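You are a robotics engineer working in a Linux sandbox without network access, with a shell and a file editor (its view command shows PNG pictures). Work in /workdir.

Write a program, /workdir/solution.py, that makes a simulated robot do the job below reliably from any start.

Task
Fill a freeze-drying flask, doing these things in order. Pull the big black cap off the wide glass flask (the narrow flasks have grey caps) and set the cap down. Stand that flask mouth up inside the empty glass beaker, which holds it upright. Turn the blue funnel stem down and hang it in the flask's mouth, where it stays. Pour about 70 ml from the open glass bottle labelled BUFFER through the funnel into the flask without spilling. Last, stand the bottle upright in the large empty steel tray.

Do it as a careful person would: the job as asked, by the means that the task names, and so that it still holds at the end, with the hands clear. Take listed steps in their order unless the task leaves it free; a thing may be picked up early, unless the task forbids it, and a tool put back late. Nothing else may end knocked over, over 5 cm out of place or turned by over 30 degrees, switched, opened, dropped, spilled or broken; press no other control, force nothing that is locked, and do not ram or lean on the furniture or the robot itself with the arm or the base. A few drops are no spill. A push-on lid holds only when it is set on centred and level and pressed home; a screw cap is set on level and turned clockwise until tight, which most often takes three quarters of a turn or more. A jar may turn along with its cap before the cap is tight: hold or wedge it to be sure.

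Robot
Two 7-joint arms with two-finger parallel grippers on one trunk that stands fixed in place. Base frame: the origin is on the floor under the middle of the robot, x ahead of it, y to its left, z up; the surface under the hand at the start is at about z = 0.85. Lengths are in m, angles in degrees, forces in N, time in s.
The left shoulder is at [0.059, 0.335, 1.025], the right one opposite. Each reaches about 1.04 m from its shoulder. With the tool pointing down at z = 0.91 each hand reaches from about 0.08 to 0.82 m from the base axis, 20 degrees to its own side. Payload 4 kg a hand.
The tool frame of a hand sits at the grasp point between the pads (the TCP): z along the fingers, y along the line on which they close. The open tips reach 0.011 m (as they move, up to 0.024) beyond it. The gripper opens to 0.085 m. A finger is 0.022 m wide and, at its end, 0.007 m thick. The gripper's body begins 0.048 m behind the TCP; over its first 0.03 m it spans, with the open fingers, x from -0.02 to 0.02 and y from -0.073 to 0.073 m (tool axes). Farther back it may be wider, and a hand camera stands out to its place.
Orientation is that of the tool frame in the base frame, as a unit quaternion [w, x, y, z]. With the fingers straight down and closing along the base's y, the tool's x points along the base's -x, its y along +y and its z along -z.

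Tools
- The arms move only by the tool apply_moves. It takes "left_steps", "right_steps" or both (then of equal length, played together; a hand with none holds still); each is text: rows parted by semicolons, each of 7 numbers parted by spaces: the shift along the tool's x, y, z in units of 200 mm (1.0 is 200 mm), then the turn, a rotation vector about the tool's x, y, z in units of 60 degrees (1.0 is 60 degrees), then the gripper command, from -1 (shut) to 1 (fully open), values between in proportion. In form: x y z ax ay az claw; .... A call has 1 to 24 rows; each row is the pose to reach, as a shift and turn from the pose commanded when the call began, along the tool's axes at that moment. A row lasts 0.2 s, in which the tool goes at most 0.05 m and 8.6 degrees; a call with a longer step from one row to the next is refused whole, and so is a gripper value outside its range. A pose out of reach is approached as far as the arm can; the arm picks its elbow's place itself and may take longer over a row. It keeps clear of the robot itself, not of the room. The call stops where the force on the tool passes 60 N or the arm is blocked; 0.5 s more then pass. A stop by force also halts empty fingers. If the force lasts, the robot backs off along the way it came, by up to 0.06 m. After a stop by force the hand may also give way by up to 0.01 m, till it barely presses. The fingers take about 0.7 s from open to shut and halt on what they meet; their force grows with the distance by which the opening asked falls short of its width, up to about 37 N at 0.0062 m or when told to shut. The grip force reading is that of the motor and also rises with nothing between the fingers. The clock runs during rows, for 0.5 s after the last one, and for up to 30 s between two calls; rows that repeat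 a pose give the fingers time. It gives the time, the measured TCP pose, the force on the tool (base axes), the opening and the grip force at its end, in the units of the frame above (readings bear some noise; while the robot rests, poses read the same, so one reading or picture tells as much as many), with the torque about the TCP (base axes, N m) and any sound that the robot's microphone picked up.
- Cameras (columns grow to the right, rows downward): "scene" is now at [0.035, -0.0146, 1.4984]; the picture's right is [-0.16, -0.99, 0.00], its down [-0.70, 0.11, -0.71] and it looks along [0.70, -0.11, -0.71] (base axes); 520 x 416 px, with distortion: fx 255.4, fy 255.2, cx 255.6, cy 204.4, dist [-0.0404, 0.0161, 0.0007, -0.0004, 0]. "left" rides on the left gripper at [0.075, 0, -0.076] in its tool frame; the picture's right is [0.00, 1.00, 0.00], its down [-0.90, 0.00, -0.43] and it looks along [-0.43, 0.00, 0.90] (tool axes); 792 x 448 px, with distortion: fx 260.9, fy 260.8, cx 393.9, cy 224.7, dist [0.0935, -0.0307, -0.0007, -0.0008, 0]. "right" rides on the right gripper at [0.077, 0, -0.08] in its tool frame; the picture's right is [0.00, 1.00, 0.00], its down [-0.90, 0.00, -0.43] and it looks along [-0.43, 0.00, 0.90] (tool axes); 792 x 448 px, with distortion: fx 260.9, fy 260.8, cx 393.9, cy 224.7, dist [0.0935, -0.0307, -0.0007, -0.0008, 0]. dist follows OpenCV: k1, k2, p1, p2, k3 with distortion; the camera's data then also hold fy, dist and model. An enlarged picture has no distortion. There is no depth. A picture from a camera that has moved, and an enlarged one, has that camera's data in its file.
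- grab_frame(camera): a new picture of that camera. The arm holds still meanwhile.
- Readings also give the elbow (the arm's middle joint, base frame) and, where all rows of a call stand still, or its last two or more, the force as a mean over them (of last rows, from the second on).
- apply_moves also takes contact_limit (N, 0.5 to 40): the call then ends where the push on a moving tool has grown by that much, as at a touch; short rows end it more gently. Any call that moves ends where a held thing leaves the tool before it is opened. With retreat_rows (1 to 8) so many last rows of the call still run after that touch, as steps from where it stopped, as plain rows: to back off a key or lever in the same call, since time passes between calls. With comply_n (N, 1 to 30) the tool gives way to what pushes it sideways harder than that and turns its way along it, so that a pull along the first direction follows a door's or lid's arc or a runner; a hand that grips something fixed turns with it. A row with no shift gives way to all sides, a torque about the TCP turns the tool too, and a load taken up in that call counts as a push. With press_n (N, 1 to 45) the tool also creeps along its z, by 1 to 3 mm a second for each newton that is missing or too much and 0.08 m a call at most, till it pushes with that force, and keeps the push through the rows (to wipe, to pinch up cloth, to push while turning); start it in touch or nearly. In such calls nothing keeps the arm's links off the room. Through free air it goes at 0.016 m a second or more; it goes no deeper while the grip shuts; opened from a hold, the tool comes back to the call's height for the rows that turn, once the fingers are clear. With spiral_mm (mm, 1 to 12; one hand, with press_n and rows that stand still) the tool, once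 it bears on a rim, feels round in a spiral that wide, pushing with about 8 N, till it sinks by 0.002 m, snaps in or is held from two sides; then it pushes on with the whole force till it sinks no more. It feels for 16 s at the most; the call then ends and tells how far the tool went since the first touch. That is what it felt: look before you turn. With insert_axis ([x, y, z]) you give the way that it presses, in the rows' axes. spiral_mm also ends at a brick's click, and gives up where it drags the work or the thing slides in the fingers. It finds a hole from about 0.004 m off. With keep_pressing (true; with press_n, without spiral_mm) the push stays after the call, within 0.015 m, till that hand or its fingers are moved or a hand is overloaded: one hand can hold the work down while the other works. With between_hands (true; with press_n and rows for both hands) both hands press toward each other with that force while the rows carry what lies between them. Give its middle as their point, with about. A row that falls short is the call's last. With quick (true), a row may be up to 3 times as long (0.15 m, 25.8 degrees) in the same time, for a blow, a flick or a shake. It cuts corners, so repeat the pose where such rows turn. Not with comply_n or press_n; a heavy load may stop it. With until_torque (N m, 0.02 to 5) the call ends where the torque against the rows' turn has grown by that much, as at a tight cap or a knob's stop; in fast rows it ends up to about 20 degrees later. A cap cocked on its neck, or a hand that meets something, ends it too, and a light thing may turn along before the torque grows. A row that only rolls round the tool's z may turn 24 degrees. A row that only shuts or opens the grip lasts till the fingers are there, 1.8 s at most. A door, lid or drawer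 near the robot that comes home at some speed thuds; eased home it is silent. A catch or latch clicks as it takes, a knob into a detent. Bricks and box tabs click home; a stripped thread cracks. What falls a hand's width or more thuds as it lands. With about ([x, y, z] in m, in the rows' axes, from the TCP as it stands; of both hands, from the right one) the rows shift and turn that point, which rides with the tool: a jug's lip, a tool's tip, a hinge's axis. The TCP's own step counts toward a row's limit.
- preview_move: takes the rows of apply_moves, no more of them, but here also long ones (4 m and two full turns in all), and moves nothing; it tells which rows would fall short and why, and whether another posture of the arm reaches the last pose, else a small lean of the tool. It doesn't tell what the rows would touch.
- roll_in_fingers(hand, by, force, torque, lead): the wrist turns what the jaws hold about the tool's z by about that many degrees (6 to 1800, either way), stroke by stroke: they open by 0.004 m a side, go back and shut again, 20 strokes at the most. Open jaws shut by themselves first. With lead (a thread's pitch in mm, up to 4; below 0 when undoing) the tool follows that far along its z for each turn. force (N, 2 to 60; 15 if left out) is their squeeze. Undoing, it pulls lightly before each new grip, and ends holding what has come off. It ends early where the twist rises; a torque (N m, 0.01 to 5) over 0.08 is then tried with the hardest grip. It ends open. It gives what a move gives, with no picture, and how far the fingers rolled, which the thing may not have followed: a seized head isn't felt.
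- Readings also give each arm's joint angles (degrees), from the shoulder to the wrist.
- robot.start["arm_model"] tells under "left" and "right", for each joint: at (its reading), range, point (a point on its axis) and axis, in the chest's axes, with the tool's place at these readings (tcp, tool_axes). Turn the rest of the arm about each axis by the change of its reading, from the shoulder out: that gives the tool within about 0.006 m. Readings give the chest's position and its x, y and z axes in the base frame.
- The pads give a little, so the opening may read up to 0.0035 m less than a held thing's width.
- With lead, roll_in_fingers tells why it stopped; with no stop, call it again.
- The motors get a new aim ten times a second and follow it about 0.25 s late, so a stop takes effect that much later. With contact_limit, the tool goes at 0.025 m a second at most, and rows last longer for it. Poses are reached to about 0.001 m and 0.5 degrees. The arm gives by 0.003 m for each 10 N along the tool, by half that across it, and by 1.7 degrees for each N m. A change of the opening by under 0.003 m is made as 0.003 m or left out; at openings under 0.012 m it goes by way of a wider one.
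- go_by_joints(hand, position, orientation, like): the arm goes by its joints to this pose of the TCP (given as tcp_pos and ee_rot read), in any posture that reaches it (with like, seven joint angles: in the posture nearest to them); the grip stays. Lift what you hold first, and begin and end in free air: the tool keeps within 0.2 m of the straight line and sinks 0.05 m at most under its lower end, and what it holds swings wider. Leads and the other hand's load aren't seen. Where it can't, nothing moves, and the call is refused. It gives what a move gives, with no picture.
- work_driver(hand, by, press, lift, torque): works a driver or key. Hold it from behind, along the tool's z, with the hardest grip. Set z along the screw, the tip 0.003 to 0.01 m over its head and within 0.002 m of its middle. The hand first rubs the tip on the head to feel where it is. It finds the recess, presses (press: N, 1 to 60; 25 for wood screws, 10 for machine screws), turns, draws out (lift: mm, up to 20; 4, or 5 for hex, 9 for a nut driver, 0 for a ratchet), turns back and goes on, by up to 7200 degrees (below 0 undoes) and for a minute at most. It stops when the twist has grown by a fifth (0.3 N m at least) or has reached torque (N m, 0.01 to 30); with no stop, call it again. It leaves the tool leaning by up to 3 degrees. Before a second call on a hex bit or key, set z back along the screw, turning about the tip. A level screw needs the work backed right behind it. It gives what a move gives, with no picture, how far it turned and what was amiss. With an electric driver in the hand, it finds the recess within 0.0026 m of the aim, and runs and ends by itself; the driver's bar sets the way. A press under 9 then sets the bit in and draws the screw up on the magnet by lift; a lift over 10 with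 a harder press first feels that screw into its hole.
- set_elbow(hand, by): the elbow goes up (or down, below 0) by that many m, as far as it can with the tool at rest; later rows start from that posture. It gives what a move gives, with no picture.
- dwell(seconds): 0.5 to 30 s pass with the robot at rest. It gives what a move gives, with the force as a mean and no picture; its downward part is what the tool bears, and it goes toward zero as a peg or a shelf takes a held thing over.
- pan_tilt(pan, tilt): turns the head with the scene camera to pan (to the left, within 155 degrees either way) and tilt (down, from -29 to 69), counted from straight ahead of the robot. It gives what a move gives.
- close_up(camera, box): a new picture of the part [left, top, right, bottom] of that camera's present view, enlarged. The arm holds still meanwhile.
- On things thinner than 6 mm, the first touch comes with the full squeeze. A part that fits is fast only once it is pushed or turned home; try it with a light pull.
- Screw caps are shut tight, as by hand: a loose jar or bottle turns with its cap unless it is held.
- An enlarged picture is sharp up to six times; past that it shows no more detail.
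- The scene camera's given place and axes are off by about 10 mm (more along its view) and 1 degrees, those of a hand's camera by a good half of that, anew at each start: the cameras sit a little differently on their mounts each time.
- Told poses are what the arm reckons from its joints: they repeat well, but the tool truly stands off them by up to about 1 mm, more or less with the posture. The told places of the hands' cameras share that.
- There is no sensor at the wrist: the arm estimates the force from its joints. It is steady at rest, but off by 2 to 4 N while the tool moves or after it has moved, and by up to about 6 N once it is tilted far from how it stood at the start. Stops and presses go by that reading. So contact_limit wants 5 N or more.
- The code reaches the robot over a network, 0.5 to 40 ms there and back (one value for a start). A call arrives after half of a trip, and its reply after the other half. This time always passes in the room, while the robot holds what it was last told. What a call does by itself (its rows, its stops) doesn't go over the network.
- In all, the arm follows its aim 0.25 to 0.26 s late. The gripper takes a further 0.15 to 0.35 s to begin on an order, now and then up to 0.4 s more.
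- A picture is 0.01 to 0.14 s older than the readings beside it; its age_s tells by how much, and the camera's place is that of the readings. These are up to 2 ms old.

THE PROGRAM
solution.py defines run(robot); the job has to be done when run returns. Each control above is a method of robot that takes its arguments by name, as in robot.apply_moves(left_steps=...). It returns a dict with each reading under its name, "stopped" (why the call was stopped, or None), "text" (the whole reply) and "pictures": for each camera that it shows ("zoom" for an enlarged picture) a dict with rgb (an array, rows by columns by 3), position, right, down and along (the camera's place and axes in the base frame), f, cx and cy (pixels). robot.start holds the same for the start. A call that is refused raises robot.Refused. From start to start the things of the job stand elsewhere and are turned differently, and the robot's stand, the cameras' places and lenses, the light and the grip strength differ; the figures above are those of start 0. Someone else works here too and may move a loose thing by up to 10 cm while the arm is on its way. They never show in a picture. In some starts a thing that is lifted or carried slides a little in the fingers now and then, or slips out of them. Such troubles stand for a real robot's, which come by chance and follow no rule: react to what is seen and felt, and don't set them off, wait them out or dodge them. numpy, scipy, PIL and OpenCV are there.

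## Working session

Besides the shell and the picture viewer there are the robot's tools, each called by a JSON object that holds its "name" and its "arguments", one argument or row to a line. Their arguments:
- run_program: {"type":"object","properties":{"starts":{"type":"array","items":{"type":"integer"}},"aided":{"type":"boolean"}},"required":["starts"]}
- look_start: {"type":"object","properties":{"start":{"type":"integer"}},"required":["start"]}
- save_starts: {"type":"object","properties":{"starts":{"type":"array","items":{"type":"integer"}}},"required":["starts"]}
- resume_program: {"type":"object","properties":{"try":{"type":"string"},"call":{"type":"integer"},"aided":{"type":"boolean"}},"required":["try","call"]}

Start 0 reads:
time: 0.0
left_tcp_pos: [0.392, 0.2404, 1.1763]
left_ee_rot: [0.0, 0.001, 1.0, 0.0]
left_force: [0.0, 0.0, 0.0]
left_ft_torque: [0.0, 0.0, 0.0]
left_finger_gap: 0.0853
left_grasp_force: 0.1
left_joint angles: [-12.3, 5.9, -31.2, 77.2, 3.1, 97.6, 161.8]
left_elbow: [0.098, 0.3452, 1.444]
right_tcp_pos: [0.4275, -0.1695, 1.1364]
right_ee_rot: [0.0, 0.0, 1.0, 0.0]
right_force: [0.0, 0.0, 0.0]
right_ft_torque: [0.0, 0.0, 0.0]
right_finger_gap: 0.0853
right_grasp_force: 0.1
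right_joint angles: [0.0, 14.3, -31.9, 75.6, 7.5, 92.1, 149.2]
right_elbow: [0.1609, -0.336, 1.4329]
chest position: [0.0001, 0.0002, 1.0247]
chest axes: [[1.0, -0.0002, 0.0], [0.0002, 1.0, 0.0], [0.0, 0.0, 1.0]]
head pan, tilt: [-9.1, 44.8]
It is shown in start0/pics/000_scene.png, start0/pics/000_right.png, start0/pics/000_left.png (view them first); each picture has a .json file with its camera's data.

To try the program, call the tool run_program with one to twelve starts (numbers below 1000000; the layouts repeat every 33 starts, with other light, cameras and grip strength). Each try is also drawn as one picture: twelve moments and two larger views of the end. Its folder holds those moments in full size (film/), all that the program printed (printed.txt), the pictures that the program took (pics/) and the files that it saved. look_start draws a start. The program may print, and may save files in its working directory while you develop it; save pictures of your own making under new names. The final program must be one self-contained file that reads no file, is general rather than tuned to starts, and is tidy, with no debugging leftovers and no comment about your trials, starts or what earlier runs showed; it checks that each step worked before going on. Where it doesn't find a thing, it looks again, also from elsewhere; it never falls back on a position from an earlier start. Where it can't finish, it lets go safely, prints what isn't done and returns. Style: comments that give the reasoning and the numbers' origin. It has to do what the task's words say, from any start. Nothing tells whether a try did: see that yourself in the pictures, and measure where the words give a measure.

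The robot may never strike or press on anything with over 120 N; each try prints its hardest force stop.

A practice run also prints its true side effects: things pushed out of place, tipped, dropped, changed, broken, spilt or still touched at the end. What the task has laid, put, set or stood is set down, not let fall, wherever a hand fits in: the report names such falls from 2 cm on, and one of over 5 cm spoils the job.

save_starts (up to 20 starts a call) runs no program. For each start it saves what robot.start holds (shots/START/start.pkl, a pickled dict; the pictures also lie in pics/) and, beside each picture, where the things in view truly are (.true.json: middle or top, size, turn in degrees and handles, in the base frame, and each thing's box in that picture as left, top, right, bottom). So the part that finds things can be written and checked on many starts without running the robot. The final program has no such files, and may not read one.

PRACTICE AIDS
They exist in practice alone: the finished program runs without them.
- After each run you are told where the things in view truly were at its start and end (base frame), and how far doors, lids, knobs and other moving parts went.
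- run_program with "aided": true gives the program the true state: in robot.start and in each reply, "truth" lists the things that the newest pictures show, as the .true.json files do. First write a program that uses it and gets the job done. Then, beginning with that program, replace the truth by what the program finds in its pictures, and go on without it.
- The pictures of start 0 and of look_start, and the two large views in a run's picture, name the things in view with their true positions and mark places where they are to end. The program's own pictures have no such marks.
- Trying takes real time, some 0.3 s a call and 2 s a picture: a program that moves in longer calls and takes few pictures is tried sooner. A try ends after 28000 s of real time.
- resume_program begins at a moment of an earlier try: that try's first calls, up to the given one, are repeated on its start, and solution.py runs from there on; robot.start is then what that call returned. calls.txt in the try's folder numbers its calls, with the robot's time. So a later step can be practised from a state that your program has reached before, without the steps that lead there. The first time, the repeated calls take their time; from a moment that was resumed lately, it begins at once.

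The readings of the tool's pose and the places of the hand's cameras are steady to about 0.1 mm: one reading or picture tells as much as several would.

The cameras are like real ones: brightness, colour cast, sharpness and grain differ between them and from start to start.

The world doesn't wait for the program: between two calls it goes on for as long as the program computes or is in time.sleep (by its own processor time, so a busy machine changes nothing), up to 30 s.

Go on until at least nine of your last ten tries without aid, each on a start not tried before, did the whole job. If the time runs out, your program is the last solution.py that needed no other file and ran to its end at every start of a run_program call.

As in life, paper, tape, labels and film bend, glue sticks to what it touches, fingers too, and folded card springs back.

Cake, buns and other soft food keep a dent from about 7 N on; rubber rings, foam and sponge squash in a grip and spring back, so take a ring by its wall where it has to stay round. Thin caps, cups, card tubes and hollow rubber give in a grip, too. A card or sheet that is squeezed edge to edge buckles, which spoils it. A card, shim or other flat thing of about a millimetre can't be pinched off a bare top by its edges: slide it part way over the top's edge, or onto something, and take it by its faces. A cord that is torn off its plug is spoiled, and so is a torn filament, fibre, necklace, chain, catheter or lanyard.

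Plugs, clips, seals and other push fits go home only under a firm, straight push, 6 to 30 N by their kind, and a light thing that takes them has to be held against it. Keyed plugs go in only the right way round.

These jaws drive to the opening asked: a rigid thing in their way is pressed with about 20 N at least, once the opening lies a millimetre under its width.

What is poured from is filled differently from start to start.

```bash
cd /workdir; ls -laR . | head -50; cat start0/pics/*.json; nproc; free -g; python3 -V; pip list 2>/dev/null | head -50
```

```text
.:
total 16
drwxr-xr-x  4 agent agent 4096 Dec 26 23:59 .
drwxr-xr-x 22 root  root  4096 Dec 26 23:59 ..
drwxr-xr-x  2 agent agent 4096 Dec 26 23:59 pics
drwxr-xr-x  3 agent agent 4096 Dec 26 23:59 start0

./pics:
total 8
drwxr-xr-x 2 agent agent 4096 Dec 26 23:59 .
drwxr-xr-x 4 agent agent 4096 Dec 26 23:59 ..

./start0:
total 12
drwxr-xr-x 3 agent agent 4096 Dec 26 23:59 .
drwxr-xr-x 4 agent agent 4096 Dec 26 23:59 ..
drwxr-xr-x 2 agent agent 4096 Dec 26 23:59 pics

./start0/pics:
total 1288
drwxr-xr-x 2 agent agent   4096 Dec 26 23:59 .
drwxr-xr-x 3 agent agent   4096 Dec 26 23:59 ..
-rw-r--r-- 1 agent agent    271 Jan  1  1970 000_left.json
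-rw-r--r-- 1 agent agent 461453 Jan  1  1970 000_left.png
-rw-r--r-- 1 agent agent    276 Jan  1  1970 000_right.json
-rw-r--r-- 1 agent agent 513958 Jan  1  1970 000_right.png
-rw-r--r-- 1 agent agent    277 Jan  1  1970 000_scene.json
-rw-r--r-- 1 agent agent 317798 Jan  1  1970 000_scene.png
{"position": [0.3172, 0.24, 1.2527], "right": [-0.0005, 1.0, -0.0009], "down": [0.9028, 0.0008, 0.43], "along": [0.43, -0.0006, -0.9028], "f": 260.9, "cx": 393.9, "cy": 224.7, "fy": 260.8, "dist": [0.0935, -0.0307, -0.0007, -0.0008, 0], "model": "radial", "age_s": 0.095}{"position": [0.3508, -0.1692, 1.2146], "right": [-0.0012, 1.0, 0.0007], "down": [0.9029, 0.0008, 0.4298], "along": [0.4298, 0.0011, -0.9029], "f": 260.9, "cx": 393.9, "cy": 224.7, "fy": 260.8, "dist": [0.0935, -0.0307, -0.0007, -0.0008, 0], "model": "radial", "age_s": 0.093}{"position": [0.035, -0.0146, 1.4984], "right": [-0.1585, -0.9874, 0.0], "down": [-0.6963, 0.1118, -0.709], "along": [0.7001, -0.1124, -0.7052], "f": 255.4, "cx": 255.6, "cy": 204.4, "fy": 255.2, "dist": [-0.0404, 0.0161, 0.0007, -0.0004, 0], "model": "radial", "age_s": 0.101}2
               total        used        free      shared  buff/cache   available
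Mem:               3           0           3           0           0           3
Swap:              0           0           0
Python 3.13.15
```

View /workdir/start0/pics/000_scene.png

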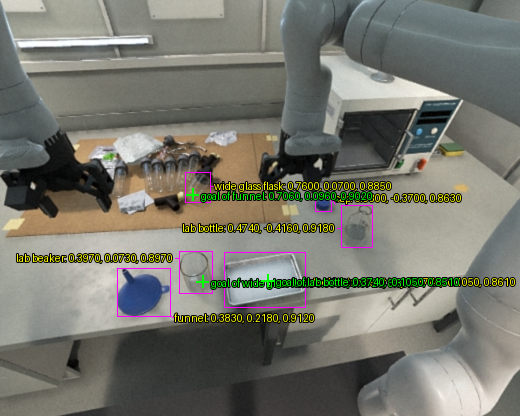

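View /workdir/start0/pics/000_right.png

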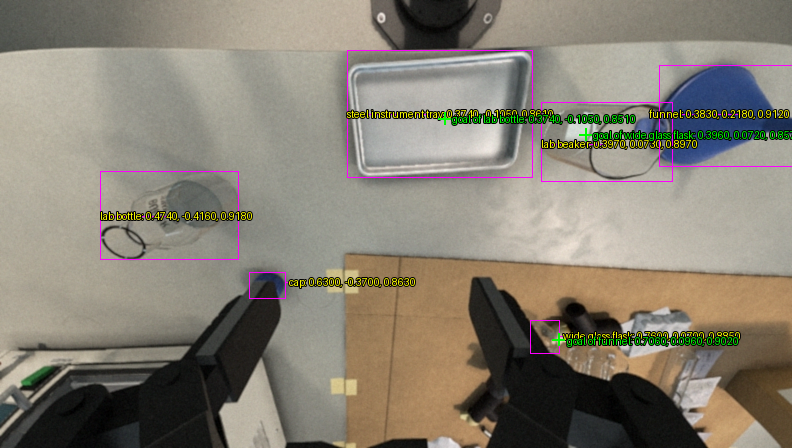

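View /workdir/start0/pics/000_left.png

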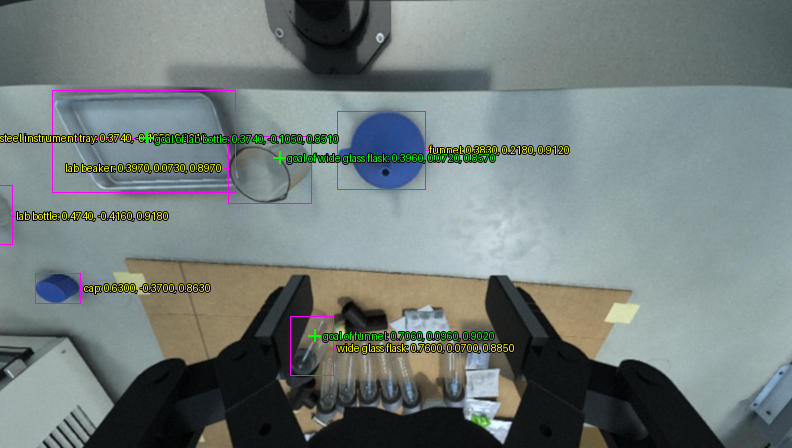

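{"name": "save_starts", "arguments": {
  "starts": [0,1,2,3,4,5,6,7,8,9,10,11,12,13,14,15,16,17,18,19]
}}

```text
shots/0: start.pkl, pics/000_scene.true.json, pics/000_right.true.json, pics/000_left.true.json
shots/1: start.pkl, pics/000_scene.true.json, pics/000_right.true.json, pics/000_left.true.json
shots/2: start.pkl, pics/000_scene.true.json, pics/000_right.true.json, pics/000_left.true.json
shots/3: start.pkl, pics/000_scene.true.json, pics/000_right.true.json, pics/000_left.true.json
shots/4: start.pkl, pics/000_scene.true.json, pics/000_right.true.json, pics/000_left.true.json
shots/5: start.pkl, pics/000_scene.true.json, pics/000_right.true.json, pics/000_left.true.json
shots/6: start.pkl, pics/000_scene.true.json, pics/000_right.true.json, pics/000_left.true.json
shots/7: start.pkl, pics/000_scene.true.json, pics/000_right.true.json, pics/000_left.true.json
shots/8: start.pkl, pics/000_scene.true.json, pics/000_right.true.json, pics/000_left.true.json
shots/9: start.pkl, pics/000_scene.true.json, pics/000_right.true.json, pics/000_left.true.json
shots/10: start.pkl, pics/000_scene.true.json, pics/000_right.true.json, pics/000_left.true.json
shots/11: start.pkl, pics/000_scene.true.json, pics/000_right.true.json, pics/000_left.true.json
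shots/12: start.pkl, pics/000_scene.true.json, pics/000_right.true.json, pics/000_left.true.json
shots/13: start.pkl, pics/000_scene.true.json, pics/000_right.true.json, pics/000_left.true.json
shots/14: start.pkl, pics/000_scene.true.json, pics/000_right.true.json, pics/000_left.true.json
shots/15: start.pkl, pics/000_scene.true.json, pics/000_right.true.json, pics/000_left.true.json
shots/16: start.pkl, pics/000_scene.true.json, pics/000_right.true.json, pics/000_left.true.json
shots/17: start.pkl, pics/000_scene.true.json, pics/000_right.true.json, pics/000_left.true.json
shots/18: start.pkl, pics/000_scene.true.json, pics/000_right.true.json, pics/000_left.true.json
shots/19: start.pkl, pics/000_scene.true.json, pics/000_right.true.json, pics/000_left.true.json
```

{"name": "save_starts", "arguments": {
  "starts": [20,21,22,23,24,25,26,27,28,29,30,31,32]
}}

```text
shots/20: start.pkl, pics/000_scene.true.json, pics/000_right.true.json, pics/000_left.true.json
shots/21: start.pkl, pics/000_scene.true.json, pics/000_right.true.json, pics/000_left.true.json
shots/22: start.pkl, pics/000_scene.true.json, pics/000_right.true.json, pics/000_left.true.json
shots/23: start.pkl, pics/000_scene.true.json, pics/000_right.true.json, pics/000_left.true.json
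shots/24: start.pkl, pics/000_scene.true.json, pics/000_right.true.json, pics/000_left.true.json
shots/25: start.pkl, pics/000_scene.true.json, pics/000_right.true.json, pics/000_left.true.json
shots/26: start.pkl, pics/000_scene.true.json, pics/000_right.true.json, pics/000_left.true.json
shots/27: start.pkl, pics/000_scene.true.json, pics/000_right.true.json, pics/000_left.true.json
shots/28: start.pkl, pics/000_scene.true.json, pics/000_right.true.json, pics/000_left.true.json
shots/29: start.pkl, pics/000_scene.true.json, pics/000_right.true.json, pics/000_left.true.json
shots/30: start.pkl, pics/000_scene.true.json, pics/000_right.true.json, pics/000_left.true.json
shots/31: start.pkl, pics/000_scene.true.json, pics/000_right.true.json, pics/000_left.true.json
shots/32: start.pkl, pics/000_scene.true.json, pics/000_right.true.json, pics/000_left.true.json
```

```bash
cd /workdir; ls -R shots/0; cat shots/0/pics/*.true.json; python3 -c "
import pickle
d=pickle.load(open('shots/0/start.pkl','rb'))
for k,v in d.items():
    if k=='pictures':
        for c,p in v.items():
            print(c,{a:(b if a!='rgb' else b.shape) for a,b in p.items()})
    else: print(k,':',v)
"
```

```text
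shots/0:
pics
start.pkl

shots/0/pics:
000_left.json
000_left.png
000_left.true.json
000_right.json
000_right.png
000_right.true.json
000_scene.json
000_scene.png
000_scene.true.json
{"time_s": 0.0, "things": [{"name": "wide glass flask", "centre": [0.76, 0.07, 0.885], "size": [0.059, 0.059, 0.119], "yaw": -116.0, "tilt": 87, "foot_top_z": [0.848, 0.922], "box": [290, 316, 333, 375]}, {"name": "lab beaker", "centre": [0.397, 0.073, 0.897], "size": [0.075, 0.071, 0.095], "yaw": -139.0, "tilt": 0, "foot_top_z": [0.85, 0.945], "box": [228, 136, 311, 203]}, {"name": "funnel", "centre": [0.383, 0.218, 0.912], "size": [0.135, 0.115, 0.125], "yaw": -85.0, "tilt": 0, "foot_top_z": [0.85, 0.975], "box": [337, 111, 425, 189]}, {"name": "lab bottle", "centre": [0.474, -0.416, 0.918], "size": [0.07, 0.07, 0.136], "yaw": 4.0, "tilt": 0, "foot_top_z": [0.85, 0.986], "box": [-40, 185, 12, 244]}, {"name": "steel instrument tray", "top": [0.374, -0.105, 0.851], "size": [0.196, 0.116], "yaw": 92.0}, {"name": "steel instrument tray", "centre": [0.374, -0.105, 0.861], "size": [0.207, 0.127, 0.022], "yaw": 92.0, "tilt": 0, "foot_top_z": [0.85, 0.872], "box": [52, 90, 235, 192]}, {"name": "cap", "centre": [0.63, -0.37, 0.863], "size": [0.047, 0.047, 0.026], "yaw": -90.0, "tilt": 0, "foot_top_z": [0.85, 0.876], "box": [35, 273, 80, 303]}]}{"time_s": 0.0, "things": [{"name": "wide glass flask", "centre": [0.76, 0.07, 0.885], "size": [0.059, 0.059, 0.119], "yaw": -116.0, "tilt": 87, "foot_top_z": [0.848, 0.922], "box": [530, 320, 559, 353]}, {"name": "lab beaker", "centre": [0.397, 0.073, 0.897], "size": [0.075, 0.071, 0.095], "yaw": -139.0, "tilt": 0, "foot_top_z": [0.85, 0.945], "box": [541, 102, 672, 181]}, {"name": "funnel", "centre": [0.383, 0.218, 0.912], "size": [0.135, 0.115, 0.125], "yaw":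 -85.0, "tilt": 0, "foot_top_z": [0.85, 0.975], "box": [659, 65, 824, 166]}, {"name": "lab bottle", "centre": [0.474, -0.416, 0.918], "size": [0.07, 0.07, 0.136], "yaw": 4.0, "tilt": 0, "foot_top_z": [0.85, 0.986], "box": [100, 171, 238, 259]}, {"name": "steel instrument tray", "top": [0.374, -0.105, 0.851], "size": [0.196, 0.116], "yaw": 92.0}, {"name": "steel instrument tray", "centre": [0.374, -0.105, 0.861], "size": [0.207, 0.127, 0.022], "yaw": 92.0, "tilt": 0, "foot_top_z": [0.85, 0.872], "box": [347, 50, 532, 177]}, {"name": "cap", "centre": [0.63, -0.37, 0.863], "size": [0.047, 0.047, 0.026], "yaw": -90.0, "tilt": 0, "foot_top_z": [0.85, 0.876], "box": [249, 272, 285, 298]}]}{"time_s": 0.0, "things": [{"name": "wide glass flask", "centre": [0.76, 0.07, 0.885], "size": [0.059, 0.059, 0.119], "yaw": -116.0, "tilt": 87, "foot_top_z": [0.848, 0.922], "box": [185, 172, 210, 202]}, {"name": "lab beaker", "centre": [0.397, 0.073, 0.897], "size": [0.075, 0.071, 0.095], "yaw": -139.0, "tilt": 0, "foot_top_z": [0.85, 0.945], "box": [179, 251, 212, 293]}, {"name": "funnel", "centre": [0.383, 0.218, 0.912], "size": [0.135, 0.115, 0.125], "yaw": -85.0, "tilt": 0, "foot_top_z": [0.85, 0.975], "box": [117, 268, 170, 316]}, {"name": "lab bottle", "centre": [0.474, -0.416, 0.918], "size": [0.07, 0.07, 0.136], "yaw": 4.0, "tilt": 0, "foot_top_z": [0.85, 0.986], "box": [341, 205, 372, 247]}, {"name": "steel instrument tray", "top": [0.374, -0.105, 0.851], "size": [0.196, 0.116], "yaw": 92.0}, {"name": "steel instrument tray", "centre": [0.374, -0.105, 0.861], "size": [0.207, 0.127, 0.022], "yaw": 92.0, "tilt": 0, "foot_top_z": [0.85, 0.872], "box": [224, 252, 305, 307]}, {"name": "cap", "centre": [0.63, -0.37, 0.863], "size": [0.047, 0.047, 0.026], "yaw": -90.0, "tilt": 0, "foot_top_z":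 [0.85, 0.876], "box": [315, 197, 331, 211]}]}stopped : None
text : time: 0.0
left_tcp_pos: [0.392, 0.2404, 1.1763]
left_ee_rot: [0.0, 0.001, 1.0, 0.0]
left_force: [0.0, 0.0, 0.0]
left_ft_torque: [0.0, 0.0, 0.0]
left_finger_gap: 0.0853
left_grasp_force: 0.1
left_joint angles: [-12.3, 5.9, -31.2, 77.2, 3.1, 97.6, 161.8]
left_elbow: [0.098, 0.3452, 1.444]
right_tcp_pos: [0.4275, -0.1695, 1.1364]
right_ee_rot: [0.0, 0.0, 1.0, 0.0]
right_force: [0.0, 0.0, 0.0]
right_ft_torque: [0.0, 0.0, 0.0]
right_finger_gap: 0.0853
right_grasp_force: 0.1
right_joint angles: [0.0, 14.3, -31.9, 75.6, 7.5, 92.1, 149.2]
right_elbow: [0.1609, -0.336, 1.4329]
chest position: [0.0001, 0.0002, 1.0247]
chest axes: [[1.0, -0.0002, 0.0], [0.0002, 1.0, 0.0], [0.0, 0.0, 1.0]]
head pan, tilt: [-9.1, 44.8]
time : 0.0
left_tcp_pos : [0.392, 0.2404, 1.1763]
left_ee_rot : [0.0, 0.001, 1.0, 0.0]
left_force : [0.0, 0.0, 0.0]
left_ft_torque : [0.0, 0.0, 0.0]
left_finger_gap : 0.0853
left_grasp_force : 0.1
left_joint angles : [-12.3, 5.9, -31.2, 77.2, 3.1, 97.6, 161.8]
left_elbow : [0.098, 0.3452, 1.444]
right_tcp_pos : [0.4275, -0.1695, 1.1364]
right_ee_rot : [0.0, 0.0, 1.0, 0.0]
right_force : [0.0, 0.0, 0.0]
right_ft_torque : [0.0, 0.0, 0.0]
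right_finger_gap : 0.0853
right_grasp_force : 0.1
right_joint angles : [0.0, 14.3, -31.9, 75.6, 7.5, 92.1, 149.2]
right_elbow : [0.1609, -0.336, 1.4329]
chest position : [0.0001, 0.0002, 1.0247]
chest axes : [[1.0, -0.0002, 0.0], [0.0002, 1.0, 0.0], [0.0, 0.0, 1.0]]
head pan, tilt : [-9.1, 44.8]
scene {'position': array([ 0.035 , -0.0146,  1.4984]), 'right': array([-0.1585, -0.9874,  0.    ]), 'down': array([-0.6963,  0.1118, -0.709 ]), 'along': array([ 0.7001, -0.1124, -0.7052]), 'f': 255.4, 'cx': 255.6, 'cy': 204.4, 'fy': 255.2, 'dist': array([-0.0404,  0.0161,  0.0007, -0.0004,  0.    ]), 'model': 'radial', 'age_s': 0.101, 'rgb': (416, 520, 3)}
right {'position': array([ 0.3508, -0.1692,  1.2146]), 'right': array([-1.2e-03,  1.0e+00,  7.0e-04]), 'down': array([9.029e-01, 8.000e-04, 4.298e-01]), 'along': array([ 0.4298,  0.0011, -0.9029]), 'f': 260.9, 'cx': 393.9, 'cy': 224.7, 'fy': 260.8, 'dist': array([ 0.0935, -0.0307, -0.0007, -0.0008,  0.    ]), 'model': 'radial', 'age_s': 0.093, 'rgb': (448, 792, 3)}
left {'position': array([0.3172, 0.24  , 1.2527]), 'right': array([-5.e-04,  1.e+00, -9.e-04]), 'down': array([9.028e-01, 8.000e-04, 4.300e-01]), 'along': array([ 4.300e-01, -6.000e-04, -9.028e-01]), 'f': 260.9, 'cx': 393.9, 'cy': 224.7, 'fy': 260.8, 'dist': array([ 0.0935, -0.0307, -0.0007, -0.0008,  0.    ]), 'model': 'radial', 'age_s': 0.095, 'rgb': (448, 792, 3)}
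arm_model : {'left': {'at': [-12.34, 5.94, -31.17, 77.23, 3.06, 97.62, 161.76], 'range': [[-175.0, 175.0], [-126.0, 126.0], [-175.0, 175.0], [2.0, 145.0], [-175.0, 175.0], [-117.0, 117.0], [-175.0, 175.0]], 'point': [[0.06, 0.33, -0.1284], [0.0589, 0.3352, 0.0], [0.0788, 0.3461, 0.2092], [0.098, 0.3448, 0.4188], [0.2921, 0.2739, 0.447], [0.3917, 0.2408, 0.4611], [0.3918, 0.2405, 0.2937]], 'axis': [[0.0, 0.0, -1.0], [-0.2136, 0.9769, 0.0], [0.1011, 0.0221, 0.9946], [0.3201, 0.9459, -0.0536], [0.941, -0.3109, 0.1335], [0.3137, 0.9495, -0.0006], [0.0006, -0.0009, -1.0]], 'slides': [False, False, False, False, False, False, False], 'tcp': [0.3919, 0.2404, 0.1516], 'tool_axes': [[-1.0, 0.0007, -0.0006], [0.0007, 1.0, -0.0009], [0.0006, -0.0009, -1.0]]}, 'right': {'at': [-0.01, 14.34, -31.91, 75.61, 7.52, 92.08, 149.2], 'range': [[-175.0, 175.0], [-126.0, 126.0], [-175.0, 175.0], [2.0, 145.0], [-175.0, 175.0], [-117.0, 117.0], [-175.0, 175.0]], 'point': [[0.06, -0.33, -0.1284], [0.06, -0.3354, 0.0], [0.1121, -0.3418, 0.2038], [0.1609, -0.3364, 0.4085], [0.3366, -0.2243, 0.417], [0.4274, -0.1699, 0.421], [0.4274, -0.1697, 0.2535]], 'axis': [[0.0, 0.0, 1.0], [0.0002, 1.0, 0.0], [-0.2476, 0.0001, -0.9689], [-0.5119, 0.849, 0.1309], [-0.8583, -0.5118, -0.0371], [-0.5121, 0.8589, 0.0001], [-0.0006, -0.0004, 1.0]], 'slides': [False, False, False, False, False, False, False], 'tcp': [0.4275, -0.1696, 0.1115], 'tool_axes': [[-1.0, -0.0001, -0.0006], [-0.0001, 1.0, 0.0004], [0.0006, 0.0004, -1.0]]}}
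```

```bash
cd /workdir; cat > ls_truth.py <<'E'
import json,pickle,glob
for s in range(33):
    th={}
    for c in ['scene','left','right']:
        for t in json.load(open(f'shots/{s}/pics/000_{c}.true.json'))['things']:
            if 'centre' in t: th.setdefault(t['name'],t)
    d=pickle.load(open(f'shots/{s}/start.pkl','rb'))
    print('==',s,d['left_tcp_pos'],d['right_tcp_pos'],d['head pan, tilt'],d['chest position'])
    for n,t in th.items(): print('   ',n,t['centre'],t['size'],t['yaw'],t['tilt'],t['foot_top_z'])
E
python3 ls_truth.py
```

```text
== 0 [0.392, 0.2404, 1.1763] [0.4275, -0.1695, 1.1364] [-9.1, 44.8] [0.0001, 0.0002, 1.0247]
    wide glass flask [0.76, 0.07, 0.885] [0.059, 0.059, 0.119] -116.0 87 [0.848, 0.922]
    lab beaker [0.397, 0.073, 0.897] [0.075, 0.071, 0.095] -139.0 0 [0.85, 0.945]
    funnel [0.383, 0.218, 0.912] [0.135, 0.115, 0.125] -85.0 0 [0.85, 0.975]
    lab bottle [0.474, -0.416, 0.918] [0.07, 0.07, 0.136] 4.0 0 [0.85, 0.986]
    steel instrument tray [0.374, -0.105, 0.861] [0.207, 0.127, 0.022] 92.0 0 [0.85, 0.872]
    cap [0.63, -0.37, 0.863] [0.047, 0.047, 0.026] -90.0 0 [0.85, 0.876]
== 1 [0.332, 0.1764, 1.2034] [0.3605, -0.1079, 1.1843] [-1.3, 46.5] [-0.0, -0.0001, 1.0249]
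    wide glass flask [0.76, 0.02, 0.885] [0.059, 0.059, 0.119] -116.0 87 [0.848, 0.922]
    lab beaker [0.423, 0.029, 0.897] [0.075, 0.071, 0.095] 151.0 0 [0.85, 0.945]
    funnel [0.369, 0.285, 0.912] [0.135, 0.115, 0.125] 54.0 0 [0.85, 0.975]
    lab bottle [0.551, -0.145, 0.918] [0.07, 0.07, 0.136] -88.0 0 [0.85, 0.986]
    steel instrument tray [0.494, -0.328, 0.861] [0.207, 0.127, 0.022] -76.0 0 [0.85, 0.872]
== 2 [0.3565, 0.1201, 1.1707] [0.4282, -0.1676, 1.1362] [-10.1, 51.2] [0.0001, -0.0, 1.0249]
    wide glass flask [0.71, 0.02, 0.885] [0.059, 0.059, 0.119] -116.0 87 [0.848, 0.922]
    lab beaker [0.431, -0.061, 0.897] [0.075, 0.071, 0.095] -151.0 0 [0.85, 0.945]
    funnel [0.409, 0.165, 0.912] [0.135, 0.115, 0.125] -171.0 0 [0.85, 0.975]
    lab bottle [0.463, -0.458, 0.918] [0.07, 0.07, 0.136] -130.0 0 [0.85, 0.986]
    steel instrument tray [0.411, -0.269, 0.861] [0.207, 0.127, 0.022] 151.0 0 [0.85, 0.872]
    cap [0.58, -0.42, 0.863] [0.047, 0.047, 0.026] -90.0 0 [0.85, 0.876]
    long-port rubber valve [0.663, 0.124, 0.869] [0.03, 0.089, 0.09] -170.0 90 [0.854, 0.884]Traceback (most recent call last):
  File "/workdir/ls_truth.py", line 9, in <module>
    for n,t in th.items(): print('   ',n,t['centre'],t['size'],t['yaw'],t['tilt'],t['foot_top_z'])
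                                                     ~^^^^^^^^
KeyError: 'size'
```

```bash
cd /workdir; mkdir -p tmp; python3 -c "
import cv2,numpy as np
for k in range(3):
    ims=[cv2.imread(f'shots/{s}/pics/000_scene.png') for s in range(k*12,min(33,k*12+12))]
    while len(ims)<12: ims.append(np.zeros_like(ims[0]))
    cv2.imwrite(f'tmp/sheet{k}.png',np.vstack([np.hstack(ims[i*4:i*4+4]) for i in range(3)]))
"
```

```text
(no output)
```

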